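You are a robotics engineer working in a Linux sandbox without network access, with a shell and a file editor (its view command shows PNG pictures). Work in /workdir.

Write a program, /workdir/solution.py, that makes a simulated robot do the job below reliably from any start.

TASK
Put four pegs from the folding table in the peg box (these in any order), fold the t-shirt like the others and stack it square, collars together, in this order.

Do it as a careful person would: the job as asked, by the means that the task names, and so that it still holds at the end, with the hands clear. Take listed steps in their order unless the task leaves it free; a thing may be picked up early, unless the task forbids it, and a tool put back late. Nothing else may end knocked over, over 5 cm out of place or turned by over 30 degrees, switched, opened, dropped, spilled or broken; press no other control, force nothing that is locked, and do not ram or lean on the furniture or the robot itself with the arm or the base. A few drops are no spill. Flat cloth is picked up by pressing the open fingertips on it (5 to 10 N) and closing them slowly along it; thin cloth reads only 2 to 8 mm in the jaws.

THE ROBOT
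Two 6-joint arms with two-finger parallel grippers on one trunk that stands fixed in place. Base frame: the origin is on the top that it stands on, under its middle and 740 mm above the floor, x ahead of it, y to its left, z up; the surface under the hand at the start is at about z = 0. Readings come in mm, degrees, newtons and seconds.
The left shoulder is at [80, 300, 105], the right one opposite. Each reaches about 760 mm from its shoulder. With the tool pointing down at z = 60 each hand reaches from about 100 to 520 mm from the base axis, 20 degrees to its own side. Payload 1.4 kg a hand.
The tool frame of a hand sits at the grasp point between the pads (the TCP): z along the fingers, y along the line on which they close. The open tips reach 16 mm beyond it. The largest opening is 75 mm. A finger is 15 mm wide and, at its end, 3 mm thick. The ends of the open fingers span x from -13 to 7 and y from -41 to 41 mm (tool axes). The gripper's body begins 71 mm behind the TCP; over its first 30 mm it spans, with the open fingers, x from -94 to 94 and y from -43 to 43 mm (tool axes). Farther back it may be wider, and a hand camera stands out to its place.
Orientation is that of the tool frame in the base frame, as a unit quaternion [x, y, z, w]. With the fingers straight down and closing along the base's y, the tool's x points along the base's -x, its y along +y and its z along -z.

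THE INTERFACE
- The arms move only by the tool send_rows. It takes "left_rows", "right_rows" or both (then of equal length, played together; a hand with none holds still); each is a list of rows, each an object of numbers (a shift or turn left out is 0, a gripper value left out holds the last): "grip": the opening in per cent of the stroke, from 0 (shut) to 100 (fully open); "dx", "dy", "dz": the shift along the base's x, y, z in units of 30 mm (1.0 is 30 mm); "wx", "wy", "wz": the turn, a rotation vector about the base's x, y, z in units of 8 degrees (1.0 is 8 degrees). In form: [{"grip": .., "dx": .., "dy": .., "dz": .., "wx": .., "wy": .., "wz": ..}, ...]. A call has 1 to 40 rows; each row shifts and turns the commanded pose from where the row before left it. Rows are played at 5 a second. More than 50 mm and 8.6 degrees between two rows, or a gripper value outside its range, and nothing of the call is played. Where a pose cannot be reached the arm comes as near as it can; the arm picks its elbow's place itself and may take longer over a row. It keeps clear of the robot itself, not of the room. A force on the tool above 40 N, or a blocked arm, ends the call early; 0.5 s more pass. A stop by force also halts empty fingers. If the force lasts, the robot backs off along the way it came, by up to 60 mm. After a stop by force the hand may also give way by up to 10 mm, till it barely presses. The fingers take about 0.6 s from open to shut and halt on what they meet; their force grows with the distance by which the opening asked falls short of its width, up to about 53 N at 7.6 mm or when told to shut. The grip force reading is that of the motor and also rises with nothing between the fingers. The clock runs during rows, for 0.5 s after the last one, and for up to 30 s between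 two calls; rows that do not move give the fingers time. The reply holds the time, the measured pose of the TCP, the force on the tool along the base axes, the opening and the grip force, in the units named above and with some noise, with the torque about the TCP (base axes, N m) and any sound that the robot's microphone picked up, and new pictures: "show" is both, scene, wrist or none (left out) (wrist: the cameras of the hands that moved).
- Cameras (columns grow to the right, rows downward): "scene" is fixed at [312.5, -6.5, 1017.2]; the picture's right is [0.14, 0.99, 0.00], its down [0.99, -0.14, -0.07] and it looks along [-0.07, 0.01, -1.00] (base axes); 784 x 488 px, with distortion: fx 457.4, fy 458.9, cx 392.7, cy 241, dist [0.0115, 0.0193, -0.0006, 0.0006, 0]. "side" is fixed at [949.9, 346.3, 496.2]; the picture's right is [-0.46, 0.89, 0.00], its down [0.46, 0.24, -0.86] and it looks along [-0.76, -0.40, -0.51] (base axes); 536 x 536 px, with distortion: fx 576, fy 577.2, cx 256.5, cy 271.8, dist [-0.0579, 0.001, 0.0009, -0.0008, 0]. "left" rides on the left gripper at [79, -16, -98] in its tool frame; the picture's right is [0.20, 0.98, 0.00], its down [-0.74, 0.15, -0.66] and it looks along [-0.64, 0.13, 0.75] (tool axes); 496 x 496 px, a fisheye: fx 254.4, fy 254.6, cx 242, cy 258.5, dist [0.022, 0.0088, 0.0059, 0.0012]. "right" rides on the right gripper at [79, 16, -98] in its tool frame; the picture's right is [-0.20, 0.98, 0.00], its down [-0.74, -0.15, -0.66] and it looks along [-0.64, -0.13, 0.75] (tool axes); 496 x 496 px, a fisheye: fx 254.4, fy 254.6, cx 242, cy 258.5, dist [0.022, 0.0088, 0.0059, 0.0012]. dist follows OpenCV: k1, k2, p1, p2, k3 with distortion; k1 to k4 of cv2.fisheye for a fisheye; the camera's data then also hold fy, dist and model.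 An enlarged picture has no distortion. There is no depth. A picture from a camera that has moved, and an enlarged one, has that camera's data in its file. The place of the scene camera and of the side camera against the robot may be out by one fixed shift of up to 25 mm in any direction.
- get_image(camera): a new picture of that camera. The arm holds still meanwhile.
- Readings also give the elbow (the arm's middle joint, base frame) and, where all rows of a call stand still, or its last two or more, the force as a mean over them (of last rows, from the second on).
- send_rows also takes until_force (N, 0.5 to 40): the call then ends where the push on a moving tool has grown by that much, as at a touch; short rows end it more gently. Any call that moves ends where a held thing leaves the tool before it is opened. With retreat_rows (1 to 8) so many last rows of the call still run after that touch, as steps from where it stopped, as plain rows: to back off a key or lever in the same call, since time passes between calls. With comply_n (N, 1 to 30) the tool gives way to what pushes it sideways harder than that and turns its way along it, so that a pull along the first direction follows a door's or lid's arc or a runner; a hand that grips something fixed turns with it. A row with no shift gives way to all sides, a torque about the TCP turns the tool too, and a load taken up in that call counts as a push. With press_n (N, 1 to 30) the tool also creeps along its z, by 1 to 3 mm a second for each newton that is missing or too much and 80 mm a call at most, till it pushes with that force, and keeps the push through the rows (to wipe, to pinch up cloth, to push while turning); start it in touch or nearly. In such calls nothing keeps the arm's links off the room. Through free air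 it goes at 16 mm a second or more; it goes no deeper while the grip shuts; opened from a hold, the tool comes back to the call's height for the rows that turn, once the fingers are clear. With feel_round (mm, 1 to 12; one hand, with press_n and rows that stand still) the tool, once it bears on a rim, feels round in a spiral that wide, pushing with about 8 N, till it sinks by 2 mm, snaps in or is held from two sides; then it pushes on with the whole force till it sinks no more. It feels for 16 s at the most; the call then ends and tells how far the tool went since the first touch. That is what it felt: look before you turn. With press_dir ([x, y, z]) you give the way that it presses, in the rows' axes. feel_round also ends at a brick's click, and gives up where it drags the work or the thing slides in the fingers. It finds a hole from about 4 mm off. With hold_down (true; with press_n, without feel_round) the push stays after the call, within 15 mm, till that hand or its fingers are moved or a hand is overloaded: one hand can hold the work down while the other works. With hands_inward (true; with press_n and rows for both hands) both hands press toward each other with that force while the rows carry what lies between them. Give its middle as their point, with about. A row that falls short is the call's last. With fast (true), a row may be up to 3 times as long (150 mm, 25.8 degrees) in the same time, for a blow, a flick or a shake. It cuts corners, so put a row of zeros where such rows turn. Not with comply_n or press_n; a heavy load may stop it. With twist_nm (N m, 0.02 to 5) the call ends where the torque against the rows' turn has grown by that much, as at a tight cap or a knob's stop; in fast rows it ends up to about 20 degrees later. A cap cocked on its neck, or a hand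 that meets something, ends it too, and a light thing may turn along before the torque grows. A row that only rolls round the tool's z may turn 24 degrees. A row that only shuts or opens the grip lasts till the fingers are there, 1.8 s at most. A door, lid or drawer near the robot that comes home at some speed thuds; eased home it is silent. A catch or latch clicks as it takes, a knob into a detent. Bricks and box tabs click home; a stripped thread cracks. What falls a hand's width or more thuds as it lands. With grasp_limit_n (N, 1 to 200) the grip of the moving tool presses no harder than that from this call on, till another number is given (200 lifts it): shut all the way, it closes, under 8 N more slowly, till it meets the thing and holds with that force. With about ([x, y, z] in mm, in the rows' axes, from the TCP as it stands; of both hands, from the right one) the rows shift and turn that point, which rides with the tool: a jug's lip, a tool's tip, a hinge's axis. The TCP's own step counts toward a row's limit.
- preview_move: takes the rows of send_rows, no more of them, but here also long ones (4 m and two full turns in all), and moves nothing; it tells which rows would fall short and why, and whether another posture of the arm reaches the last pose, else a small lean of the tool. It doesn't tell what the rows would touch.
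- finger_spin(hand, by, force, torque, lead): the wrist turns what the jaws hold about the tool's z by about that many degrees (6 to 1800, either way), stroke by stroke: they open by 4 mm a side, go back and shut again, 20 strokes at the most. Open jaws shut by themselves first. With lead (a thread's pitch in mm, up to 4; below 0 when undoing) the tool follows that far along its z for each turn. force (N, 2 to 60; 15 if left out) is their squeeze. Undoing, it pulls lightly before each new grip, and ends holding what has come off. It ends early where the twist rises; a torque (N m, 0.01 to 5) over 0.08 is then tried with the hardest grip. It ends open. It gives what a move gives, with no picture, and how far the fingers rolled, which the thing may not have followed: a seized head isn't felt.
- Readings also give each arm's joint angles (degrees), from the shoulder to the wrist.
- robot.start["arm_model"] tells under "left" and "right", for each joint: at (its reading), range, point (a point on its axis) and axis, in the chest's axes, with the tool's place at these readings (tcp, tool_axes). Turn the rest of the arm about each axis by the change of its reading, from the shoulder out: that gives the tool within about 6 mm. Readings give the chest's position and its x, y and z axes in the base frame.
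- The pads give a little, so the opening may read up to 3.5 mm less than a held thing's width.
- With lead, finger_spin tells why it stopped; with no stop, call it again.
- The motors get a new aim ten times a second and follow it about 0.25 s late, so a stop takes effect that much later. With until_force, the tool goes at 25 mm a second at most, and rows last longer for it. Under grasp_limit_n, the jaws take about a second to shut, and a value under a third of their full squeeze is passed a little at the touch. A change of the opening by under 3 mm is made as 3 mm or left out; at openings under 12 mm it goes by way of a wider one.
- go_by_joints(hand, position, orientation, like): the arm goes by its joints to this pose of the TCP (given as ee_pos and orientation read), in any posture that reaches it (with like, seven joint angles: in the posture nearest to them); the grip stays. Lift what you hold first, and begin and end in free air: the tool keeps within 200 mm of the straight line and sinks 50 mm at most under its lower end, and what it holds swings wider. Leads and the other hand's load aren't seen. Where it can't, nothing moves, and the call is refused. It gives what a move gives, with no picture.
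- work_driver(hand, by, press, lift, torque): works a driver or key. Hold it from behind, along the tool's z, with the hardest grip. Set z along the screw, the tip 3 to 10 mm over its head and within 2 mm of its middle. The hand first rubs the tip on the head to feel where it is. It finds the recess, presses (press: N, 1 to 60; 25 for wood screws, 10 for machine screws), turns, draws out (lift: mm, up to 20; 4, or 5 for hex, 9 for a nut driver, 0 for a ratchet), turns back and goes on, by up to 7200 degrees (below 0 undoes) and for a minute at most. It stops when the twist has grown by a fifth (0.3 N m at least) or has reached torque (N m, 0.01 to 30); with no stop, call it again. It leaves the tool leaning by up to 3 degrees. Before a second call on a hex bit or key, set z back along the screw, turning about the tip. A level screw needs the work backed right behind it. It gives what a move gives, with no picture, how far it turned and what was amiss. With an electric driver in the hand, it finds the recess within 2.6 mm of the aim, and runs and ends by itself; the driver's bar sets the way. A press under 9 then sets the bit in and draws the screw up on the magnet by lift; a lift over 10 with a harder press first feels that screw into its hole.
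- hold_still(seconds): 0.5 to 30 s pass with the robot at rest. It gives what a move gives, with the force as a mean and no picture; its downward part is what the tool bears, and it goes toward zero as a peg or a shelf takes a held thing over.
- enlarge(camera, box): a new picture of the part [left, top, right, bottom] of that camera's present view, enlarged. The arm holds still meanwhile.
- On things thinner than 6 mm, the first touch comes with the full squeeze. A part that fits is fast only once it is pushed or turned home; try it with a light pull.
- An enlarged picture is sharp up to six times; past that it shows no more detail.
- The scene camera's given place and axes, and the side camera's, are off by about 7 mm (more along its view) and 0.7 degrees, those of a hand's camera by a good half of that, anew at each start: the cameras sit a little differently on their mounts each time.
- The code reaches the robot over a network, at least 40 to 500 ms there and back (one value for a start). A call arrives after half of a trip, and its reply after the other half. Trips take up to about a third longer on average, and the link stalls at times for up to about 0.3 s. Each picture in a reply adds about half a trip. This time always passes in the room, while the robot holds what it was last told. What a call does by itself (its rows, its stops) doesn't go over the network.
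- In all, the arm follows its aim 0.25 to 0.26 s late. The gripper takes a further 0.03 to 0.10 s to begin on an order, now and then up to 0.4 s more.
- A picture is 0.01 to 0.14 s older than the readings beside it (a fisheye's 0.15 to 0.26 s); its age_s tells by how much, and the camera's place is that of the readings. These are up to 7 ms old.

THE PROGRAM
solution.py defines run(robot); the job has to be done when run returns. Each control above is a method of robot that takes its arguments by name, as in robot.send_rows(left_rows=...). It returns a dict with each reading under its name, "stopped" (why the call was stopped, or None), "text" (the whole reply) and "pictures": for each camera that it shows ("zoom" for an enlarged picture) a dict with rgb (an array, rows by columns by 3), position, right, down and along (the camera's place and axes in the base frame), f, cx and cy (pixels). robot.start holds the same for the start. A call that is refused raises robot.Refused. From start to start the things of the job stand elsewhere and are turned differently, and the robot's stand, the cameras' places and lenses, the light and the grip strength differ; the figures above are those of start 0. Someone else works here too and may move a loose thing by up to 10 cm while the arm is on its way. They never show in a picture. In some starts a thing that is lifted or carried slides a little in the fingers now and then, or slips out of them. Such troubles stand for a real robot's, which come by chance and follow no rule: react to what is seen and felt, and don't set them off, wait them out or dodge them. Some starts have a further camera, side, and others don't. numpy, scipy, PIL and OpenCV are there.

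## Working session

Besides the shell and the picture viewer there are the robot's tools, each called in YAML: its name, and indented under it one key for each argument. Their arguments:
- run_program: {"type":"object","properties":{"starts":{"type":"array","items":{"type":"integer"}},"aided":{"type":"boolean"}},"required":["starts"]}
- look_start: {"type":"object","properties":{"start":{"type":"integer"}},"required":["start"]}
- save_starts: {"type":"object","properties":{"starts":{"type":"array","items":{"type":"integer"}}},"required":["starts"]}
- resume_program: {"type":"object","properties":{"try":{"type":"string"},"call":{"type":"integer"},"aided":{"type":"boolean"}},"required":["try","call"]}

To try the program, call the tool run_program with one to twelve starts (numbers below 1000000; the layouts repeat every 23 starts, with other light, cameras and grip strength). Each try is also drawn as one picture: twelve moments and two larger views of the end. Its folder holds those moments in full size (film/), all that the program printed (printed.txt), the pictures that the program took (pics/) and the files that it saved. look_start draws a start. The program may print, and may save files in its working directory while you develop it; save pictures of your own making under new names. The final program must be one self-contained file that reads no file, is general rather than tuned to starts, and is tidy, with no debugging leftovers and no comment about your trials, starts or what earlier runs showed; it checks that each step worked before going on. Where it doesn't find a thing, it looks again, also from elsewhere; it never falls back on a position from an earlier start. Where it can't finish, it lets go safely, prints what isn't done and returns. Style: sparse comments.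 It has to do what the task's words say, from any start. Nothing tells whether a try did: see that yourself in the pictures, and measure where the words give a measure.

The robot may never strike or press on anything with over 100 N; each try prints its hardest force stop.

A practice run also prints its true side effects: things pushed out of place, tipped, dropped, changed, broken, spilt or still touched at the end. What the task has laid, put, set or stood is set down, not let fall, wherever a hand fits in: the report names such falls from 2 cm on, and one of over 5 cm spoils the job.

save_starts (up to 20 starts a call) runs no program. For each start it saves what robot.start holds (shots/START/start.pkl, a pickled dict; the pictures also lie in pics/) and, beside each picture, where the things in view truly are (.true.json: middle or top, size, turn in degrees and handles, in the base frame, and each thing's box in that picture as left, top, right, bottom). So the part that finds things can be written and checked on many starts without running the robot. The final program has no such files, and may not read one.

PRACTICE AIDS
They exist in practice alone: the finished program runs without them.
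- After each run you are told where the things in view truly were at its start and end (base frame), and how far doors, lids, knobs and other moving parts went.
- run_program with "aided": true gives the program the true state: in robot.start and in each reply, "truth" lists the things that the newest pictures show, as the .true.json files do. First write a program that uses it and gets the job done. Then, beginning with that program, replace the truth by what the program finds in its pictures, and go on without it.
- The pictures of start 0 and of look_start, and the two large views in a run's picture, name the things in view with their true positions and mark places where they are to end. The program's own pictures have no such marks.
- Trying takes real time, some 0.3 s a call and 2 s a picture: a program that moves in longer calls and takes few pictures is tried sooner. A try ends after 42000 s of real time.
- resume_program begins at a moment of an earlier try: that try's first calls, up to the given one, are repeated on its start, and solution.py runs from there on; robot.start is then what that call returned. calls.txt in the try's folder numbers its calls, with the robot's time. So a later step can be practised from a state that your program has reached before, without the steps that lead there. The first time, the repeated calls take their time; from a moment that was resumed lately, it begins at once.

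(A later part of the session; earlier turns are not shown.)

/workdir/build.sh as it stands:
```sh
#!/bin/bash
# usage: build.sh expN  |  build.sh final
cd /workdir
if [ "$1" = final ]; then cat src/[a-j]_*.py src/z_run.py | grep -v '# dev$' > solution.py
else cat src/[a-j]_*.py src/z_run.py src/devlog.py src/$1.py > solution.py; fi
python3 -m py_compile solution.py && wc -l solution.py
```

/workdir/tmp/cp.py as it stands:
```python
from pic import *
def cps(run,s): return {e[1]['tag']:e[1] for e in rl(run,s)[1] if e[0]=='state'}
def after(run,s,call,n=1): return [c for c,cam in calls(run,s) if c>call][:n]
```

```bash
cd /workdir; cat src/e_pegs.py
```

```text
SURVEY_POSES = ((230, 100, -50), (420, 130, 30), (330, 240, -10), (330, -110, -100), (490, 110, -85), (210, -50, -45),
                (300, 40, -70), (380, 200, -60), (260, 160, -100))
PEG_SLOTS = ((0, 20, 0, 7), (0, -20, 0, 7), (17, 0, 48, 23), (-17, 0, 48, 23))
SEARCH_SPOTS = ((300, -200), (300, 200), (500, 0), (200, 0), (500, -350), (500, 350), (250, -450), (680, -100))


class Bench:
    """The table as the robot knows it: calibration, the pile, and the work with pegs and box."""

    def __init__(self, rig):
        self.rig = rig
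        self.limits = self.table = None
        self.pile = None
        self.box = self.box_home = None
        self.missed_walls = []

    def look(self, region=None):
        self.rig.park()
        return self.rig.scene_view(region)

    def headroom(self, hand, w, opening):
        """How far the gripper stays off the box and the pile."""
        points, gaps = np.vstack([self.rig.arms[hand].shell(w), fingertips(w, opening)]), []
        for centre, yaw, length, width, top in ((*self.box, *BOX), (*self.pile, PILE_TOP)):
            beside = np.abs((points[:, :2] - centre) @ rot_z(yaw)[:2, :2]) - (length / 2, width / 2)
            gaps.append(np.c_[beside, points[:, 2] - top].max(1).min())
        return min(gaps)

    def ground(self, p):
        """The height of what lies under the cloth at p."""
        return PILE_TOP + 6 if (np.abs(Frame(*self.pile[:2]).of(p)) < np.array(self.pile[2:]) / 2 - 4).all() else 0.0

    def survey(self):
        """Relates both arms to the scene camera by the wood grain, then measures the pile."""
        rig = self.rig
        scene = self.look()
        self.mark_table([scene])
        reference, known = scene.grain()
        shots, glances = [], []
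        for hand in HANDS:
            matched = 0
            for i, (x, y, yaw) in enumerate(SURVEY_POSES):
                if i >= 6 and matched >= 5:
                    break
                rig.travel({hand: waypoint((x, y * SIDE[hand]), 160, yaw * SIDE[hand])}, opening=0, rest=1)
                glances.append((hand, rig.reading(hand), rig.wrist_view(hand)))
                match = match_grain(glances[-1][2], reference, known & self.table)
                note('grain', hand, i, match and len(match[1][0]))  # dev
                if match:
                    shots.append((*glances[-1], match[1]))
                    matched += 1
            rig.park()
        rig.scene_error = calibrate(scene, shots, rig.arms, rig.homes)
        note('calibration', rig.scene_error, rig.arms['left'].errors, rig.arms['right'].errors)  # dev
        for hand in HANDS:
            rig.sync(hand, rig.sent[hand])
        views = [scene.moved(rig.scene_error)] + [view.on_arm(rig.arms[h], *reading) for h, reading, view in glances]
        self.mark_table(views)
        reference, known = views[0].grain()
        rig.grain = reference, known & self.table
        self.measure_pile(views)

    def mark_table(self, views):
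        self.limits = find_table(views)
        self.table = ((GRID > self.limits[0]) & (GRID < self.limits[1])).all(-1)
        if self.limits[1, 0] < 800:
            self.rig.arms['left'].fence = self.limits[1] - (165, 0)
        note('table', self.limits.ravel())  # dev

    def measure_pile(self, views):
        masks = [pile_mask(view, self.table)[0] for view in views]
        spots = [GRID[m].mean(0) for m in sorted(masks, key=lambda m: abs(m.sum() - 10000))[:2] if m.sum() > 400]
        for spot in spots + [np.array(s, float) for s in SEARCH_SPOTS]:
            for radius in (150, 180, 210):
                view = self.rig.peek(spot, radius)
                if view is None:
                    break
                pile = find_pile(view, self.table)
                note('pile', spot, pile)  # dev
                if pile and dist(pile[0], spot) < 45 and 150 < pile[3] < pile[2] < 300:
                    self.pile = pile
                    return
                mask = pile_mask(view, self.table)[0]
                if mask.sum() < 1500:
                    break
                spot = GRID[mask].mean(0)
        raise Failed('the pile of folded shirts was not found')

    def search(self, finder):
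        """What a finder makes of the scene picture or, failing that, of wrist pictures round the table."""
        found = finder(self.look())
        for spot in SEARCH_SPOTS:
            if found or not sample(self.table, np.array([spot], float))[0]:
                continue
            view = self.rig.peek(np.array(spot, float), 170)
            found = view and finder(view)
        return found

    def locate_box(self):
        box = self.search(lambda view: find_box(view, self.table))
        if not box:
            raise Failed('the peg box was not found')
        return box

    def loose_pegs(self, view, box):
        taken = grown(filled(rectangle(*box, *BOX[:2])), 4) | ~grown(self.table, -20) | (GRID[..., 0] < 0) | filled(rectangle((0, 0), 0, 150, 150))
        for arm in self.rig.arms.values():
            taken |= filled(rectangle(arm.base + (0, 130 * arm.side), 0, 130, 380))
        if self.pile:
            taken |= grown(filled(rectangle(*self.pile)), 12)
        return [peg for peg in find_pegs(view, self.table) if sample(taken, peg[0][None])[0] < 0.5]

    def stow_pegs(self):
        stowed, tries, box = 0, [], None
        for _ in range(14):
            view = self.look()
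            box = find_box(view, self.table, box) or self.locate_box()
            pegs = self.loose_pegs(view, box)
            note('pegs', stowed, box, pegs)  # dev
            if stowed >= 4 and all(sum(dist(p[0], t) < 20 for t in tries) > 1 for p in pegs):
                return
            pegs = pegs or self.search(lambda v: self.loose_pegs(v, box))
            if not pegs:
                if stowed < 4:
                    print(f'Only {stowed} pegs were seen going into the box, but no other is left on the table.')
                return
            peg = min(pegs, key=lambda p: dist(p[0], box[0]) + 500 * sum(dist(p[0], t) < 20 for t in tries))
            earlier = sum(dist(peg[0], t) < 20 for t in tries)
            tries.append(peg[0])
            stowed += self.stow(peg, box, PEG_SLOTS[min(stowed, 3)], view, earlier)
        if stowed < 4:
            raise Failed(f'only {stowed} of the four pegs are in the box')

    def grips(self, hand, p, closing, opening, height, tilts=(0,)):
        """(cost, waypoint) of the ways to stand the fingertips at a height over p, closing along a heading."""
        arm, found = self.rig.arms[hand], []
        for yaw, lean, tilt in itertools.product(arm.yaws(p, closing), range(-36, 37, 6), tilts):
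            w = waypoint(p, 0, yaw, lean * way(yaw) + tilt * way(yaw + 90))
            w[2] = height + tip_drop(w, opening)
            if arm.margin(w) > 4 and arm.margin(raised(w, w[2] + 25)) > 2:
                found.append((abs(lean) + 2.5 * abs(tilt) + 0.03 * abs(yaw - arm.radial(p)) + 0.01 * arm.span(p), w))
        return sorted(found, key=lambda option: option[0])

    def carried(self, hand, pick, start, goal, rise):
        """Waypoints that bring a thing, held at pick, from the pose start to the pose goal or its half turn."""
        arm, found = self.rig.arms[hand], []
        for turn in wrap(goal[1] - start[1], 180) + np.array([0, -180, 180]):
            w = raised(moved(pick, start, (goal[0], start[1] + turn)), pick[2] + rise)
            if abs(w[3] - arm.radial(w)) < 114 and arm.margin(w) > 4:
                found.append(w)
        return found

    def plan_peg(self, peg, goals, skip):
        """Hand, pick and place for the first of the goals that the arms can serve."""
        refused, asked = set(), 0
        for (goal, rise), shift in itertools.product(goals, (0, 24, -24)):
            picks = [(cost, hand, pick) for hand in HANDS for cost, pick in
                     self.grips(hand, peg[0] + shift * way(peg[1]), peg[1] + 90, 36, 2, (0, 7, -7, 14, -14))]
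            options = [(cost + 0.02 * abs(place[3] - pick[3]), hand, pick, place) for cost, hand, pick in picks
                       if (hand, *pick) not in refused for place in self.carried(hand, pick, peg, goal, rise)]
            options.sort(key=lambda option: option[0])
            for _, hand, pick, place in options[2 * skip:][:10]:
                inward = pick - np.r_[9 * unit(pick[:2] - self.rig.arms[hand].base), 4, 0, 0, 0]
                path = [raised(pick, 90), inward, pick, raised(pick, 90), raised(place, 90), place]
                if self.rig.can_follow({hand: path}):
                    return hand, pick, place, goal
                asked += 1
                if asked == 60:
                    return None
                if not self.rig.can_follow({hand: path[:3]}):
                    refused.add((hand, *pick))
        return None

    def stow(self, peg, box, slot, view, skip):
        """Brings a peg into the box, or to a free spot that both hands reach. Returns whether it is in the box."""
        rig = self.rig

        def seat(box):
            return box[0] + rot_z(box[1])[:2, :2] @ slot[:2], box[1] + slot[2]

        _, red, _, seen = tints(view, 0.0, self.table)
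        taken = ~seen | (np.abs(red) > 0.2)
        for centre, yaw in find_pegs(view, self.table):
            taken |= filled(rectangle(centre, yaw, 90, 30))
        room = ndimage.distance_transform_edt(~grown(grown(taken, -3), 3)) * CELL
        free = GRID.reshape(-1, 2)[np.argmax(np.minimum(room, 90) - 0.15 * np.linalg.norm(GRID - (280, 0), axis=-1))]
        goals = [(seat(box), slot[3])] + [((free, yaw), 1) for yaw in (0, 60, 120)]
        plan = self.plan_peg(peg, goals, skip) or self.plan_peg(peg, goals, 0)
        note('plan', plan)  # dev
        if plan is None:
            return False
        hand, pick, place, goal = plan
        to_box = goal is goals[0][0]
        rig.travel({hand: raised(pick, 85)}, opening=38, rest=1)
        others = [p[0] for p in find_pegs(view, self.table) if dist(p[0], peg[0]) > 5]
        close = [p[0] - peg[0] for p in find_pegs(rig.wrist_view(hand), self.table)
                 if dist(p[0], peg[0]) < 130 and all(dist(p[0], other) > 20 for other in others)]
        note('hover', close)  # dev
        if close and min(map(np.linalg.norm, close)) > 14 and not skip:
            return False
        rig.move({hand: raised(pick, 45)}, speed=150)
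        rig.move({hand: raised(pick, pick[2] - 7)}, speed=45, rest=1)
        note('touch', rig.pos(hand) - pick[:3])  # dev
        if rig.pos(hand)[2] > pick[2] + 9:
            rig.move({hand: raised(pick, 85)})
            return False
        rig.move({hand: raised(pick, rig.pos(hand)[2] + 1)}, speed=45)
        rig.jaws(hand, 0)
        if not 8 < rig.width(hand) < 24:
            rig.jaws(hand, 38)
            return False
        heap = grown(shirt_mask(view, self.table, 50.0), 60)
        way_over = np.array(rig.arms[hand].route(pick, place, 0))[:, :2]
        height = 145 if sample(heap, np.linspace(way_over[:-1], way_over[1:], 6)).any() else 85
        rig.move({hand: rig.arms[hand].route(pick, place, height) + [raised(place, 85)]}, rest=1)
        if to_box and rig.width(hand) > 8:
            now = find_box(rig.wrist_view(hand), self.table, box)
            note('box', now and (now[0] - box[0], wrap(now[1] - box[1], 180)))  # dev
            if now and (dist(now[0], box[0]) > 9 or abs(wrap(now[1] - box[1], 180)) > 8):
                box = self.locate_box()
                options = self.carried(hand, pick, peg, seat(box), slot[3])
                to_box = bool(options)
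                place = options[0] if options else raised(pick, pick[2] + 1)
                rig.travel({hand: raised(place, 85)}, rest=1)
        if rig.width(hand) < 8:
            return False
        rig.move({hand: raised(place, 62)}, speed=120)
        rig.move({hand: place}, speed=50, rest=1)
        held, height = rig.width(hand), rig.pos(hand)[2]
        note('place', held, height - place[2])  # dev
        if height > place[2] + 6:
            rig.move({hand: raised(place, height)})
        rig.jaws(hand, held + 7)
        rig.move({hand: rig.here(hand, 80)}, speed=150)
        return to_box and held > 8

    def plan_drag(self, stations):
        """Hand and waypoints that drag the box by a wall through poses (centre, yaw)."""
        box, options = self.box, []
        for hand, side in itertools.product(HANDS, (0, 90, 180, 270)):
            arm = self.rig.arms[hand]
            wall = box[0] + way(box[1] + side) * (BOX[side % 180 // 90] / 2 - 4)
            if wall[0] < min(70, box[0][0] + 30):
                continue
            for cost, pick in self.grips(hand, wall, box[1] + side, 8, 24, (0, 6, -6)):
                path = [pick] + [moved(pick, box, station) for station in stations]
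                if all(arm.margin(w) > 4 and abs(w[3] - arm.radial(w)) < 114 for w in path):
                    room = arm.room(arm.sweep([raised(pick, 95)] + path + [raised(path[-1], 95)]))
                    misses = sum(dist(wall, spot) < 30 for spot in self.missed_walls)
                    options.append((cost + 10 * (side % 180 > 0) + 4 * max(0, 6 - room) + 40 * misses, hand, path))
        options.sort(key=lambda option: option[0])
        for _, hand, path in options[:20]:
            if self.rig.can_follow({hand: [raised(path[0], 95)] + path + [raised(path[-1], 95)]}):
                return hand, path, stations[-1]
        return None

    def drag_box(self, hand, path, goal):
        rig, supposed = self.rig, self.box
        rig.travel({hand: raised(path[0], 95)}, opening=32, rest=1)
        if not self.box_stands(hand):
            return
        wall = rig.arms[hand].within(moved(path[0], supposed, self.box))
        if dist(rig.aim[hand][:2], wall[:2]) > 40:
            rig.travel({hand: raised(wall, 95)})
        for offset in (0, 10, -10):
            pick = rig.arms[hand].within(wall + np.r_[offset * unit(wall[:2] - self.box[0]), 0, 0, 0, 0])
            rig.move({hand: [raised(pick, 72), pick]}, speed=70, rest=1)
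            if rig.pos(hand)[2] > pick[2] + 7:
                rig.move({hand: raised(pick, pick[2] - 7)}, speed=40, rest=1)
            note('wall', offset, rig.pos(hand) - pick[:3])  # dev
            if rig.pos(hand)[2] < pick[2] + 10:
                rig.jaws(hand, 0, grasp_limit_n=25)
                if 2 < rig.width(hand) < 15 and rig.move({hand: path[1:]}, speed=130, rest=1):
                    self.box = goal
                rig.jaws(hand, 22, grasp_limit_n=200)
                break
            rig.move({hand: raised(pick, 72)})
        if self.box is not goal:
            self.missed_walls.append(wall[:2])
        rig.move({hand: rig.here(hand, 95)}, speed=150, rest=1)
        self.box_stands(hand)

    def box_stands(self, hand):
        """Measures the box from a hand, and after a surprise from elsewhere. Returns whether it stands where it was thought to."""
        supposed = self.box

        def finder(view):
            return find_box(view, self.table, supposed)

        def expected(box):
            return box and dist(box[0], supposed[0]) < 15 and abs(box[1] - supposed[1]) < 10

        seen = finder(self.rig.wrist_view(hand))
        self.box = seen if expected(seen) else self.search(finder) or seen or supposed
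        note('box', seen, self.box)  # dev
        return expected(self.box)

    def slide_box(self, goal):
        """Brings the box to a pose; near the trunk it goes straight in and out."""
        for _ in range(6):
            centre, yaw = self.box
            note('slide', self.box, goal)  # dev
            if dist(centre, goal[0]) < 18 and abs(yaw - goal[1]) < 10:
                return
            leave = enter = []
            if dist(centre, goal[0]) > 45:
                leave = [(np.array([190.0, centre[1]]), yaw)] if centre[0] < 170 else []
                enter = [(goal[0] + (140, 0), goal[1])] if goal[0][0] < 100 else []
            halfway = np.array([280.0, (centre[1] + goal[0][1]) / 2]), (yaw + goal[1]) / 2
            plan = self.plan_drag(leave + enter + [goal]) or self.plan_drag(leave + [halfway]) or leave and self.plan_drag(leave)
            if not plan:
                return
            self.drag_box(*plan)

    def clear_box(self):
        """Slides the box beside the trunk, to make room for the shirt."""
        self.box = self.box_home = self.locate_box()
        x = max(self.limits[0, 0], -45) + BOX[0] / 2 + 6
        for side in math.copysign(1, self.box[0][1]) * np.array([1, -1]):
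            self.slide_box((np.array([x, 124 * side]), self.box[1] - wrap(self.box[1], 180)))
            if self.box[0][0] < 70:
                return
        raise Failed('the peg box could not be moved out of the way')

    def restore_box(self):
        if self.box_home:
            self.slide_box(self.box_home)
            if dist(self.box[0], self.box_home[0]) > 40 or abs(self.box[1] - self.box_home[1]) > 25:
                raise Failed('the peg box is not back in its place')
```

```bash
cd /workdir; cp -r src src_026; ./build.sh exp16; python3 -c "import solution" && tail -32 solution.py | head -8
```

```text
2416 solution.py
_wrap(Stacker,'lay_on_pile',lambda c,r:checkpoint(c,'stacked'),lambda c:checkpoint(c,'slid'))
_wrap(Pile,'locate',lambda P,r:note('TRUTH pile',P.frame,[(n[7],t['centre'],t['yaw']-90) for n,t in truth_now().items() if 'folded' in n]))
Spoilt.__init__=lambda self,why:(note('spoilt',why),Exception.__init__(self,why))[1]


def record(c,tag,p=None,radius=150): pass
_FORCE=[]
def _check(c):
```

run_program:
  starts: [207,225,210,212,213,214,217,220,221,205,206,211]

```text
start 207: the program ran to its end; ended at 712 s after 364 calls; force stops 0; side effects: none; picture: runs/026_start207/film.png
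truly, at the start (base frame, mm): peg middle [189.0, 29.0, 8.0], turned 142.0 degrees; peg box inside top [347.0, -200.0, 5.0], turned 114.0 degrees; peg middle [554.0, -69.0, 8.0], turned -40.0 degrees; peg middle [578.0, 158.0, 8.0], turned -72.0 degrees; peg middle [144.0, -233.0, 8.0], turned -85.0 degrees; blue t-shirt middle [329.0, 135.0, 32.0], its own corners (two of the hem, then the upper outer ends) [[345.0, 146.0, 21.0], [324.0, 149.0, 1.0], [315.0, 74.0, 1.0], [295.0, 238.0, 7.0]], the middle of its top edge [266.0, 134.0, 1.0], 19% lying open; folded yellow t-shirt middle [452.0, 347.0, 31.0], turned 84.0 degrees; folded red t-shirt middle [442.0, 361.0, 10.0], turned 81.0 degrees; peg box middle [347.0, -200.0, 20.0], turned 114.0 degrees
truly, at the end (base frame, mm): peg middle [326.0, -218.0, 13.0], turned 114.0 degrees; peg box inside top [345.0, -201.0, 5.0], turned 115.0 degrees; peg middle [371.0, -180.0, 13.0], turned -63.0 degrees; peg middle [340.0, -176.0, 23.0], turned 150.0 degrees; peg middle [360.0, -218.0, 22.0], turned -32.0 degrees; blue t-shirt middle [266.0, -15.0, 31.0], its own corners (two of the hem, then the upper outer ends) [[342.0, -69.0, 2.0], [273.0, 7.0, 1.0], [248.0, -35.0, 36.0], [226.0, -21.0, 1.0]], the middle of its top edge [177.0, 3.0, 1.0], 18% lying open; folded yellow t-shirt middle [442.0, 350.0, 31.0], turned 81.0 degrees; folded red t-shirt middle [433.0, 364.0, 10.0], turned 78.0 degrees
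Not done: t-shirt (time)

start 225: the program ran to its end; ended at 750 s after 337 calls; force stops 0; side effects: none; picture: runs/026_start225/film.png
truly, at the start (base frame, mm): peg middle [258.0, -232.0, 8.0], turned -55.0 degrees; peg box inside top [398.0, -243.0, 5.0], turned 11.0 degrees; peg middle [179.0, -170.0, 8.0], turned -61.0 degrees; peg middle [447.0, 170.0, 8.0], turned -54.0 degrees; peg middle [418.0, -62.0, 8.0], turned -117.0 degrees; blue t-shirt middle [267.0, 164.0, 32.0], its own corners (two of the hem, then the upper outer ends) [[279.0, 179.0, 21.0], [258.0, 176.0, 1.0], [274.0, 102.0, 1.0], [202.0, 250.0, 7.0]], the middle of its top edge [208.0, 142.0, 1.0], 20% lying open; peg box middle [398.0, -243.0, 20.0], turned 11.0 degrees; folded yellow t-shirt middle [314.0, 374.0, 31.0], turned 92.0 degrees; folded red t-shirt middle [302.0, 381.0, 10.0], turned 90.0 degrees
truly, at the end (base frame, mm): peg middle [397.0, -260.0, 13.0], turned 12.0 degrees; peg box inside top [393.0, -240.0, 5.0], turned 11.0 degrees; peg middle [389.0, -221.0, 13.0], turned -168.0 degrees; peg middle [379.0, -239.0, 29.0], turned -119.0 degrees; peg middle [411.0, -236.0, 29.0], turned 63.0 degrees; blue t-shirt middle [202.0, 15.0, 37.0], its own corners (two of the hem, then the upper outer ends) [[255.0, -21.0, 2.0], [206.0, 16.0, 1.0], [201.0, -37.0, 27.0], [210.0, 45.0, 58.0]], the middle of its top edge [174.0, 34.0, 37.0], 14% lying open; folded yellow t-shirt middle [323.0, 374.0, 31.0], turned 91.0 degrees; folded red t-shirt middle [313.0, 377.0, 10.0], turned 89.0 degrees
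Not done: t-shirt (time)

start 210: the program ran to its end; ended at 914 s after 425 calls; force stops 2, the hardest at 40 N; side effects: peg was let fall 2 cm into its place; picture: runs/026_start210/film.png
truly, at the start (base frame, mm): peg middle [48.0, -126.0, 8.0], turned -125.0 degrees; peg box inside top [529.0, -313.0, 5.0], turned 118.0 degrees; peg middle [446.0, -174.0, 8.0], turned 176.0 degrees; peg middle [359.0, -321.0, 8.0], turned -109.0 degrees; peg middle [598.0, 89.0, 8.0], turned -99.0 degrees; blue t-shirt middle [323.0, 28.0, 32.0], its own corners (two of the hem, then the upper outer ends) [[342.0, 33.0, 21.0], [323.0, 42.0, 1.0], [294.0, -28.0, 1.0], [318.0, 135.0, 7.0]], the middle of its top edge [262.0, 42.0, 1.0], 19% lying open; folded yellow t-shirt middle [361.0, 296.0, 31.0], turned 74.0 degrees; folded red t-shirt middle [354.0, 307.0, 10.0], turned 72.0 degrees; peg box middle [529.0, -313.0, 20.0], turned 118.0 degrees
truly, at the end (base frame, mm): peg middle [511.0, -313.0, 13.0], turned 124.0 degrees; peg box inside top [516.0, -313.0, 5.0], turned 117.0 degrees; peg middle [532.0, -305.0, 13.0], turned -65.0 degrees; peg middle [521.0, -302.0, 29.0], turned 161.0 degrees; peg middle [507.0, -344.0, 13.0], turned 123.0 degrees; blue t-shirt middle [383.0, 300.0, 55.0], its own corners (two of the hem, then the upper outer ends) [[284.0, 309.0, 51.0], [280.0, 335.0, 56.0], [443.0, 350.0, 52.0], [386.0, 239.0, 51.0]], the middle of its top edge [284.0, 355.0, 56.0], 26% lying open; folded yellow t-shirt middle [370.0, 304.0, 31.0], turned 75.0 degrees; folded red t-shirt middle [359.0, 310.0, 10.0], turned 73.0 degrees
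Done.

start 212: the program ran to its end; ended at 672 s after 378 calls; force stops 0; side effects: none; picture: runs/026_start212/film.png
truly, at the start (base frame, mm): peg middle [302.0, -5.0, 8.0], turned -169.0 degrees; peg box inside top [544.0, -144.0, 5.0], turned 160.0 degrees; peg middle [138.0, -190.0, 8.0], turned 138.0 degrees; peg middle [201.0, 66.0, 8.0], turned 107.0 degrees; peg middle [354.0, -173.0, 8.0], turned -58.0 degrees; blue t-shirt middle [414.0, 150.0, 32.0], its own corners (two of the hem, then the upper outer ends) [[433.0, 151.0, 21.0], [416.0, 165.0, 1.0], [373.0, 102.0, 1.0], [430.0, 256.0, 7.0]], the middle of its top edge [357.0, 177.0, 1.0], 20% lying open; folded yellow t-shirt middle [424.0, 407.0, 31.0], turned 108.0 degrees; folded red t-shirt middle [411.0, 407.0, 10.0], turned 106.0 degrees; peg box middle [544.0, -144.0, 20.0], turned 160.0 degrees
truly, at the end (base frame, mm): peg middle [534.0, -172.0, 13.0], turned -20.0 degrees; peg box inside top [539.0, -152.0, 5.0], turned 160.0 degrees; peg middle [548.0, -131.0, 13.0], turned 160.0 degrees; peg middle [521.0, -148.0, 29.0], turned 31.0 degrees; peg middle [559.0, -158.0, 29.0], turned 27.0 degrees; blue t-shirt middle [451.0, 399.0, 55.0], its own corners (two of the hem, then the upper outer ends) [[371.0, 341.0, 57.0], [361.0, 366.0, 50.0], [438.0, 382.0, 49.0], [497.0, 367.0, 61.0]], the middle of its top edge [349.0, 357.0, 51.0], 27% lying open; folded yellow t-shirt middle [432.0, 408.0, 31.0], turned 109.0 degrees; folded red t-shirt middle [422.0, 404.0, 10.0], turned 108.0 degrees
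Done.

start 213: the program ran to its end; ended at 966 s after 383 calls; force stops 0; side effects: none; picture: runs/026_start213/film.png
truly, at the start (base frame, mm): peg middle [481.0, -453.0, 8.0], turned -8.0 degrees; peg box inside top [330.0, -231.0, 5.0], turned -18.0 degrees; peg middle [535.0, -223.0, 8.0], turned -99.0 degrees; peg middle [570.0, -400.0, 8.0], turned -8.0 degrees; peg middle [287.0, -455.0, 8.0], turned 75.0 degrees; blue t-shirt middle [365.0, -1.0, 32.0], its own corners (two of the hem, then the upper outer ends) [[385.0, 1.0, 21.0], [367.0, 14.0, 1.0], [327.0, -51.0, 1.0], [377.0, 106.0, 7.0]], the middle of its top edge [307.0, 24.0, 1.0], 20% lying open; folded yellow t-shirt middle [395.0, 228.0, 31.0], turned 97.0 degrees; folded red t-shirt middle [381.0, 230.0, 10.0], turned 94.0 degrees; peg box middle [330.0, -231.0, 20.0], turned -18.0 degrees
truly, at the end (base frame, mm): peg middle [318.0, -247.0, 13.0], turned -19.0 degrees; peg box inside top [324.0, -226.0, 5.0], turned -19.0 degrees; peg middle [330.0, -209.0, 13.0], turned 161.0 degrees; peg middle [312.0, -220.0, 29.0], turned 28.0 degrees; peg middle [344.0, -232.0, 29.0], turned 30.0 degrees; blue t-shirt middle [410.0, 236.0, 55.0], its own corners (two of the hem, then the upper outer ends) [[346.0, 210.0, 54.0], [354.0, 264.0, 49.0], [391.0, 294.0, 61.0], [349.0, 241.0, 47.0]], the middle of its top edge [281.0, 216.0, 40.0], 30% lying open
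Done.

start 214: the program ran to its end; ended at 606 s after 307 calls; force stops 0; side effects: none; picture: runs/026_start214/film.png
truly, at the start (base frame, mm): peg middle [214.0, -38.0, 8.0], turned -163.0 degrees; peg box inside top [325.0, -224.0, 5.0], turned -10.0 degrees; peg middle [546.0, 54.0, 8.0], turned -114.0 degrees; peg middle [175.0, -221.0, 8.0], turned 77.0 degrees; peg middle [485.0, -95.0, 8.0], turned -164.0 degrees; blue t-shirt middle [358.0, 107.0, 32.0], its own corners (two of the hem, then the upper outer ends) [[374.0, 118.0, 21.0], [353.0, 120.0, 1.0], [347.0, 45.0, 1.0], [319.0, 207.0, 7.0]], the middle of its top edge [296.0, 101.0, 1.0], 20% lying open; peg box middle [325.0, -224.0, 20.0], turned -10.0 degrees; folded yellow t-shirt middle [416.0, 447.0, 31.0], turned 90.0 degrees; folded red t-shirt middle [405.0, 455.0, 10.0], turned 88.0 degrees
truly, at the end (base frame, mm): peg middle [325.0, -204.0, 13.0], turned -13.0 degrees; peg box inside top [324.0, -227.0, 5.0], turned -10.0 degrees; peg middle [320.0, -247.0, 13.0], turned 168.0 degrees; peg middle [347.0, -234.0, 29.0], turned -124.0 degrees; peg middle [307.0, -225.0, 29.0], turned -144.0 degrees; blue t-shirt middle [441.0, 467.0, 55.0], its own corners (two of the hem, then the upper outer ends) [[368.0, 430.0, 54.0], [349.0, 475.0, 50.0], [419.0, 438.0, 72.0], [401.0, 475.0, 46.0]], the middle of its top edge [327.0, 454.0, 43.0], 27% lying open; folded yellow t-shirt middle [418.0, 460.0, 31.0], turned 100.0 degrees; folded red t-shirt middle [406.0, 454.0, 10.0], turned 97.0 degrees
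Done.

start 217: the program ran to its end; ended at 956 s after 424 calls; force stops 1, the hardest at 40 N; side effects: none; picture: runs/026_start217/film.png
truly, at the start (base frame, mm): peg middle [106.0, 19.0, 8.0], turned 172.0 degrees; peg box inside top [266.0, 156.0, 5.0], turned 75.0 degrees; peg middle [524.0, -296.0, 8.0], turned -22.0 degrees; peg middle [170.0, -230.0, 8.0], turned 175.0 degrees; peg middle [276.0, -232.0, 8.0], turned -116.0 degrees; blue t-shirt middle [452.0, -53.0, 32.0], its own corners (two of the hem, then the upper outer ends) [[454.0, -72.0, 21.0], [467.0, -55.0, 1.0], [403.0, -14.0, 1.0], [559.0, -66.0, 7.0]], the middle of its top edge [477.0, 5.0, 1.0], 20% lying open; peg box middle [266.0, 156.0, 20.0], turned 75.0 degrees; folded yellow t-shirt middle [706.0, -101.0, 31.0], turned -12.0 degrees; folded red t-shirt middle [719.0, -93.0, 10.0], turned -15.0 degrees
truly, at the end (base frame, mm): peg middle [272.0, 159.0, 13.0], turned -104.0 degrees; peg box inside top [252.0, 154.0, 5.0], turned 75.0 degrees; peg middle [233.0, 166.0, 13.0], turned -103.0 degrees; peg middle [250.0, 146.0, 29.0], turned -54.0 degrees; peg middle [259.0, 179.0, 29.0], turned 127.0 degrees; blue t-shirt middle [692.0, -112.0, 54.0], its own corners (two of the hem, then the upper outer ends) [[704.0, -34.0, 51.0], [724.0, -46.0, 54.0], [676.0, -77.0, 54.0], [726.0, -67.0, 51.0]], the middle of its top edge [748.0, -13.0, 43.0], 28% lying open
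Done.

start 220: the program ran to its end; ended at 604 s after 336 calls; force stops 0; side effects: none; picture: runs/026_start220/film.png
truly, at the start (base frame, mm): peg middle [561.0, 28.0, 8.0], turned -163.0 degrees; peg box inside top [453.0, -420.0, 5.0], turned 73.0 degrees; peg middle [218.0, -246.0, 8.0], turned 29.0 degrees; peg middle [251.0, -353.0, 8.0], turned -21.0 degrees; peg middle [149.0, -409.0, 8.0], turned 160.0 degrees; blue t-shirt middle [420.0, -86.0, 32.0], its own corners (two of the hem, then the upper outer ends) [[438.0, -80.0, 21.0], [419.0, -72.0, 1.0], [393.0, -143.0, 1.0], [410.0, 20.0, 7.0]], the middle of its top edge [358.0, -74.0, 1.0], 20% lying open; folded yellow t-shirt middle [367.0, 257.0, 31.0], turned 86.0 degrees; folded red t-shirt middle [357.0, 269.0, 10.0], turned 83.0 degrees; peg box middle [453.0, -420.0, 20.0], turned 73.0 degrees
truly, at the end (base frame, mm): peg middle [449.0, -427.0, 13.0], turned -95.0 degrees; peg box inside top [448.0, -420.0, 5.0], turned 74.0 degrees; peg middle [430.0, -411.0, 13.0], turned 75.0 degrees; peg middle [442.0, -442.0, 29.0], turned 118.0 degrees; peg middle [478.0, -405.0, 13.0], turned 86.0 degrees; blue t-shirt middle [389.0, 271.0, 57.0], its own corners (two of the hem, then the upper outer ends) [[299.0, 230.0, 46.0], [332.0, 275.0, 50.0], [418.0, 332.0, 55.0], [384.0, 230.0, 50.0]], the middle of its top edge [286.0, 291.0, 43.0], 27% lying open; peg box middle [448.0, -420.0, 20.0], turned 74.0 degrees; folded yellow t-shirt middle [371.0, 272.0, 31.0], turned 87.0 degrees; folded red t-shirt middle [361.0, 279.0, 10.0], turned 84.0 degrees
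Done.

start 221: the program ran to its end; ended at 624 s after 300 calls; force stops 1, the hardest at 40 N; side effects: none; picture: runs/026_start221/film.png
truly, at the start (base frame, mm): peg middle [550.0, 110.0, 8.0], turned -112.0 degrees; peg box inside top [519.0, -107.0, 5.0], turned -68.0 degrees; peg middle [521.0, -303.0, 8.0], turned -6.0 degrees; peg middle [371.0, -141.0, 8.0], turned -62.0 degrees; peg middle [501.0, 262.0, 8.0], turned 74.0 degrees; blue t-shirt middle [372.0, 74.0, 32.0], its own corners (two of the hem, then the upper outer ends) [[391.0, 81.0, 21.0], [370.0, 88.0, 1.0], [349.0, 15.0, 1.0], [355.0, 180.0, 7.0]], the middle of its top edge [310.0, 82.0, 1.0], 19% lying open; folded yellow t-shirt middle [387.0, 453.0, 31.0], turned 106.0 degrees; folded red t-shirt middle [374.0, 452.0, 10.0], turned 104.0 degrees; peg box middle [519.0, -107.0, 20.0], turned -68.0 degrees
truly, at the end (base frame, mm): peg middle [507.0, -110.0, 13.0], turned -66.0 degrees; peg box inside top [513.0, -108.0, 5.0], turned -67.0 degrees; peg middle [537.0, -100.0, 13.0], turned -66.0 degrees; peg middle [508.0, -92.0, 29.0], turned 157.0 degrees; peg middle [491.0, -141.0, 13.0], turned -65.0 degrees; blue t-shirt middle [399.0, 451.0, 58.0], its own corners (two of the hem, then the upper outer ends) [[301.0, 355.0, 51.0], [287.0, 418.0, 73.0], [371.0, 467.0, 50.0], [418.0, 396.0, 71.0]], the middle of its top edge [398.0, 543.0, 51.0], 28% lying open; folded yellow t-shirt middle [371.0, 445.0, 31.0], turned 101.0 degrees; folded red t-shirt middle [358.0, 438.0, 10.0], turned 98.0 degrees
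Done.

start 205: the program ran to its end; ended at 692 s after 337 calls; force stops 1, the hardest at 40 N; side effects: none; picture: runs/026_start205/film.png
truly, at the start (base frame, mm): peg middle [49.0, -122.0, 8.0], turned 69.0 degrees; peg box inside top [464.0, -279.0, 5.0], turned -151.0 degrees; peg middle [605.0, -342.0, 8.0], turned 108.0 degrees; peg middle [278.0, -205.0, 8.0], turned 60.0 degrees; peg middle [299.0, -89.0, 8.0], turned -47.0 degrees; blue t-shirt middle [418.0, 51.0, 32.0], its own corners (two of the hem, then the upper outer ends) [[437.0, 53.0, 21.0], [420.0, 66.0, 1.0], [380.0, 1.0, 1.0], [430.0, 158.0, 7.0]], the middle of its top edge [360.0, 76.0, 1.0], 19% lying open; folded yellow t-shirt middle [469.0, 274.0, 31.0], turned 111.0 degrees; folded red t-shirt middle [456.0, 276.0, 10.0], turned 108.0 degrees; peg box middle [464.0, -279.0, 20.0], turned -151.0 degrees
truly, at the end (base frame, mm): peg middle [458.0, -263.0, 13.0], turned -154.0 degrees; peg box inside top [464.0, -280.0, 5.0], turned -152.0 degrees; peg middle [471.0, -290.0, 13.0], turned 31.0 degrees; peg middle [501.0, -301.0, 13.0], turned -150.0 degrees; peg middle [455.0, -286.0, 29.0], turned 74.0 degrees; blue t-shirt middle [490.0, 283.0, 54.0], its own corners (two of the hem, then the upper outer ends) [[440.0, 249.0, 47.0], [423.0, 289.0, 51.0], [462.0, 239.0, 63.0], [453.0, 285.0, 47.0]], the middle of its top edge [362.0, 251.0, 43.0], 31% lying open
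Done.

start 206: the program ran to its end; ended at 687 s after 310 calls; force stops 3, the hardest at 40 N; side effects: none; picture: runs/026_start206/film.png
truly, at the start (base frame, mm): peg middle [191.0, -172.0, 8.0], turned -173.0 degrees; peg box inside top [352.0, 116.0, 5.0], turned 68.0 degrees; peg middle [428.0, -258.0, 8.0], turned 67.0 degrees; peg middle [146.0, -58.0, 8.0], turned -62.0 degrees; peg middle [240.0, -12.0, 8.0], turned 116.0 degrees; blue t-shirt middle [447.0, -51.0, 32.0], its own corners (two of the hem, then the upper outer ends) [[461.0, -65.0, 21.0], [459.0, -44.0, 1.0], [384.0, -55.0, 1.0], [536.0, 8.0, 7.0]], the middle of its top edge [428.0, 8.0, 1.0], 19% lying open; peg box middle [352.0, 116.0, 20.0], turned 68.0 degrees; folded yellow t-shirt middle [681.0, -71.0, 31.0], turned 29.0 degrees; folded red t-shirt middle [686.0, -59.0, 10.0], turned 26.0 degrees
truly, at the end (base frame, mm): peg middle [330.0, 124.0, 13.0], turned 69.0 degrees; peg box inside top [344.0, 115.0, 5.0], turned 67.0 degrees; peg middle [366.0, 108.0, 13.0], turned -113.0 degrees; peg middle [358.0, 129.0, 29.0], turned 119.0 degrees; peg middle [343.0, 103.0, 29.0], turned 118.0 degrees; blue t-shirt middle [702.0, -91.0, 56.0], its own corners (two of the hem, then the upper outer ends) [[637.0, -30.0, 49.0], [700.0, -68.0, 49.0], [730.0, -59.0, 62.0], [659.0, -97.0, 50.0]], the middle of its top edge [649.0, 12.0, 43.0], 26% lying open
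Done.

start 211: the program ran to its end; ended at 690 s after 316 calls; force stops 1, the hardest at 40 N; side effects: none; picture: runs/026_start211/film.png
truly, at the start (base frame, mm): peg middle [287.0, -275.0, 8.0], turned 127.0 degrees; peg box inside top [248.0, 8.0, 5.0], turned 121.0 degrees; peg middle [490.0, -218.0, 8.0], turned -20.0 degrees; peg middle [422.0, 99.0, 8.0], turned -76.0 degrees; peg middle [391.0, -265.0, 8.0], turned -149.0 degrees; blue t-shirt middle [465.0, -107.0, 33.0], its own corners (two of the hem, then the upper outer ends) [[474.0, -125.0, 21.0], [479.0, -104.0, 1.0], [405.0, -90.0, 1.0], [569.0, -79.0, 7.0]], the middle of its top edge [467.0, -44.0, 1.0], 20% lying open; peg box middle [248.0, 8.0, 20.0], turned 121.0 degrees; folded yellow t-shirt middle [681.0, -121.0, 31.0], turned -20.0 degrees; folded red t-shirt middle [689.0, -115.0, 10.0], turned -23.0 degrees
truly, at the end (base frame, mm): peg middle [236.0, -6.0, 13.0], turned -60.0 degrees; peg box inside top [250.0, 5.0, 5.0], turned 122.0 degrees; peg middle [270.0, 11.0, 13.0], turned -59.0 degrees; peg middle [246.0, 18.0, 29.0], turned 171.0 degrees; peg middle [259.0, -11.0, 29.0], turned -11.0 degrees; blue t-shirt middle [667.0, -139.0, 55.0], its own corners (two of the hem, then the upper outer ends) [[656.0, -59.0, 50.0], [725.0, -71.0, 49.0], [723.0, -145.0, 51.0], [631.0, -92.0, 51.0]], the middle of its top edge [720.0, -35.0, 43.0], 28% lying open
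Done.
```

```bash
cd /workdir; for s in 207 225 210 212 213 214 217 220 221 205 206 211; do echo "== $s: $(grep -c '^stage' runs/026_start$s/log.txt) lays; $(grep -h '^CHECKPOINT\|^END\|^BEGIN' runs/026_start$s/log.txt | awk '{printf "%s ", ($1=="CHECKPOINT"? $2":"$4 : $2)}')"; grep -h "^expect\|^on pile\|^spoilt\|^FAILED\|^showing" runs/026_start$s/log.txt | cut -c1-110; done; cat tmp/v21a.py
```

```text
== 207: 6 lays; 23:52:35 heap:1233 spread:5581 strip:7772 packet:8613 slid:8948 room:10412 10602.49 
expect the left side is not folded straight -17.13
expect the sides are not folded straight -15.79
expect the collar is not folded over straight -11.13
showing None
on pile [[495.9, 3.9], -2.72] [-6.0, 2.3] -2.91 -4.96 19.61
expect the t-shirt does not lie square on the pile -6.39
spoilt forced
FAILED t-shirt elf.fold_sides()
== 225: 6 lays; 23:51:50 heap:1061 spread:5275 strip:7528 packet:8516 slid:9128 room:10638 10758.07 
expect the left side is not folded straight -13.79
expect the sides are not folded straight -10.05
expect the collar is not folded over straight -12.17
showing None
on pile [[453.4, 32.4], 9.35] [-2.6, -0.3] 0.52 -5.04 5.85
expect the t-shirt does not lie square on the pile -11.04
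spoilt forced
FAILED t-shirt elf.fold_sides()
== 210: 6 lays; 23:52:41 heap:1924 spread:7547 strip:9321 packet:9955 slid:10479 stacked:10768 final:11305 11555.42 
expect the left side is not folded straight -12.45
expect the sides are not folded straight -8.02
expect the collar is not folded over straight -5.33
showing None
on pile [[512.9, -16.6], 2.91] [0.9, 0.7] -2.27 -2.86 7.98
expect the t-shirt does not lie square on the pile -8.86
showing None
on pile [[373.2, 305.2], -13.48] [-0.7, 1.3] -10.11 -1.88 21.28
== 212: 6 lays; 23:51:50 heap:1161 spread:6019 strip:8224 packet:8948 slid:9394 stacked:10014 final:10521 10645.7 
expect the left side is not folded straight -12.54
expect the sides are not folded straight -9.04
expect the collar is not folded over straight -10.56
showing None
on pile [[505.7, 65.0], 3.89] [7.1, -8.8] 3.93 -4.25 18.29
expect the t-shirt does not lie square on the pile -7.71
showing None
on pile [[433.1, 410.4], 18.31] [8.1, -7.3] 4.86 -5.58 19.49
== 213: 5 lays; 23:52:41 heap:1683 spread:6558 strip:8919 packet:9674 slid:10036 stacked:10562 final:11229 11516.29 
expect the left side is not folded straight -14.47
expect the sides are not folded straight -15.36
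expect the collar is not folded over straight -8.31
showing None
on pile [[470.0, -75.7], -8.97] [-3.1, -1.7] -1.72 -5.96 14.4
expect the t-shirt does not lie square on the pile -11.6
showing None
on pile [[397.3, 228.7], 5.36] [1.0, 2.2] 4.9 -1.89 19.18
== 214: 5 lays; 23:51:50 heap:909 spread:4941 strip:7506 packet:8395 slid:8737 stacked:9404 final:10104 10279.78 
spoilt a pinch came up empty
expect the left side is not folded straight -15.56
expect the sides are not folded straight -19.41
expect the collar is not folded over straight -15.0
showing None
on pile [[491.9, -36.3], 0.5] [8.9, 0.4] -2.2 -4.59 14.1
expect the t-shirt does not lie square on the pile -10.59
showing None
on pile [[420.5, 465.0], 10.85] [11.3, 3.0] -2.0 -5.82 17.01
== 217: 10 lays; 23:51:48 heap:956 spread:9895 strip:10812 packet:11093 slid:11612 stacked:12065 final:12746 12942.82 
spoilt the cloth slipped or the arm was stopped
spoilt a pinch came up empty
expect the left side is not folded straight -13.41
expect the sides are not folded straight -6.17
expect the collar is not folded over straight -12.69
showing None
on pile [[473.0, -19.2], -0.24] [5.7, -3.9] -0.46 -5.84 10.45
expect the t-shirt does not lie square on the pile -11.84
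showing None
on pile [[701.7, -99.2], -107.65] [5.8, 3.1] -1.54 -5.14 13.94
== 220: 6 lays; 23:51:43 heap:1297 spread:6350 strip:8419 packet:9050 slid:9261 stacked:9896 final:10507 10644.66 
expect the left side is not folded straight -17.5
expect the sides are not folded straight -13.66
expect the collar is not folded over straight -13.84
showing None
on pile [[489.5, -15.7], -2.97] [3.6, -3.1] -1.93 -6.03 12.17
expect the t-shirt does not lie square on the pile -12.03
showing None
on pile [[376.4, 273.0], -0.86] [2.4, -1.7] -2.63 -5.5 12.76
== 221: 6 lays; 23:52:39 heap:1254 spread:6076 strip:8150 packet:8861 slid:9186 stacked:9900 final:10524 10666.07 
expect the left side is not folded straight -7.52
expect the sides are not folded straight -6.96
expect the collar is not folded over straight -1.61
showing None
on pile [[467.0, 56.5], 17.57] [3.6, -2.1] 3.69 -2.06 16.75
expect the t-shirt does not lie square on the pile -8.06
showing None
on pile [[373.7, 444.8], 7.82] [2.8, 2.0] 7.66 -1.22 25.89
== 205: 4 lays; 23:52:33 heap:1668 spread:4974 strip:6954 packet:7932 slid:8278 stacked:9079 final:9714 9897.59 
expect the left side is not folded straight -11.12
expect the sides are not folded straight -14.16
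expect the collar is not folded over straight -2.28
showing None
on pile [[501.7, -19.8], -7.16] [1.7, -3.5] -1.7 -0.61 15.75
expect the t-shirt does not lie square on the pile -6.61
showing None
on pile [[472.4, 285.1], 21.42] [2.9, -5.6] -2.67 0.96 19.35
== 206: 5 lays; 23:51:48 heap:1352 spread:5611 strip:7755 packet:8561 slid:9068 stacked:9718 final:10110 10206.27 
expect the left side is not folded straight -16.79
expect the sides are not folded straight -8.89
expect the collar is not folded over straight -15.0
showing None
on pile [[517.0, 18.0], 0.0] [1.9, -2.0] 0.18 -7.35 8.37
expect the t-shirt does not lie square on the pile -13.35
showing None
on pile [[700.2, -77.1], -58.56] [0.8, -2.6] 0.59 -6.57 8.65
== 211: 6 lays; 23:52:43 heap:1248 spread:6622 strip:8501 packet:9163 slid:9701 stacked:10260 final:10687 10756.29 
expect the left side is not folded straight -8.43
expect the sides are not folded straight -15.59
expect the collar is not folded over straight -8.9
showing None
on pile [[486.7, -24.9], -1.1] [-1.8, -3.2] -0.01 -5.68 10.43
expect the t-shirt does not lie square on the pile -11.68
showing None
on pile [[670.7, -133.0], -114.06] [-1.1, 2.4] 0.64 -7.15 9.22
from cp import *
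import sys
run=sys.argv[1]; ims=[]
for s in map(int,sys.argv[2:]):
    L=rl(run,s)[1]; row=[]
    for e in L:
        if e[0]=='note' and e[1][0]=='TRUTH' and e[1][1] in('packet','on pile','final'):
            k=e[1][2]; T=e[1][3]; c=[t[1] for t in T if t[0].startswith('blue')][0]
            kk=[q for q,cam in calls(run,s) if q<=k][-1]; box=(c[0]-160,c[0]+160,c[1]-160,c[1]+160)
            im=top(run,s,kk,box,c[2]+2,1.28)
            for t in T:
                if t[0].startswith('folded y') and e[1][1]!='packet':
                    q=rectangle(np.array(t[1][:2]),t[2]-90,229,189); cv2.polylines(im,[(np.c_[box[3]-q[:,1],box[1]-q[:,0]]/1.28).astype(np.int32)],True,(255,255,255),1)
            row.append(im)
    row=row[-3:]; ims+=row+[ims[0]*0 if ims else row[0]*0]*(3-len(row))
sheet(ims,6)
```

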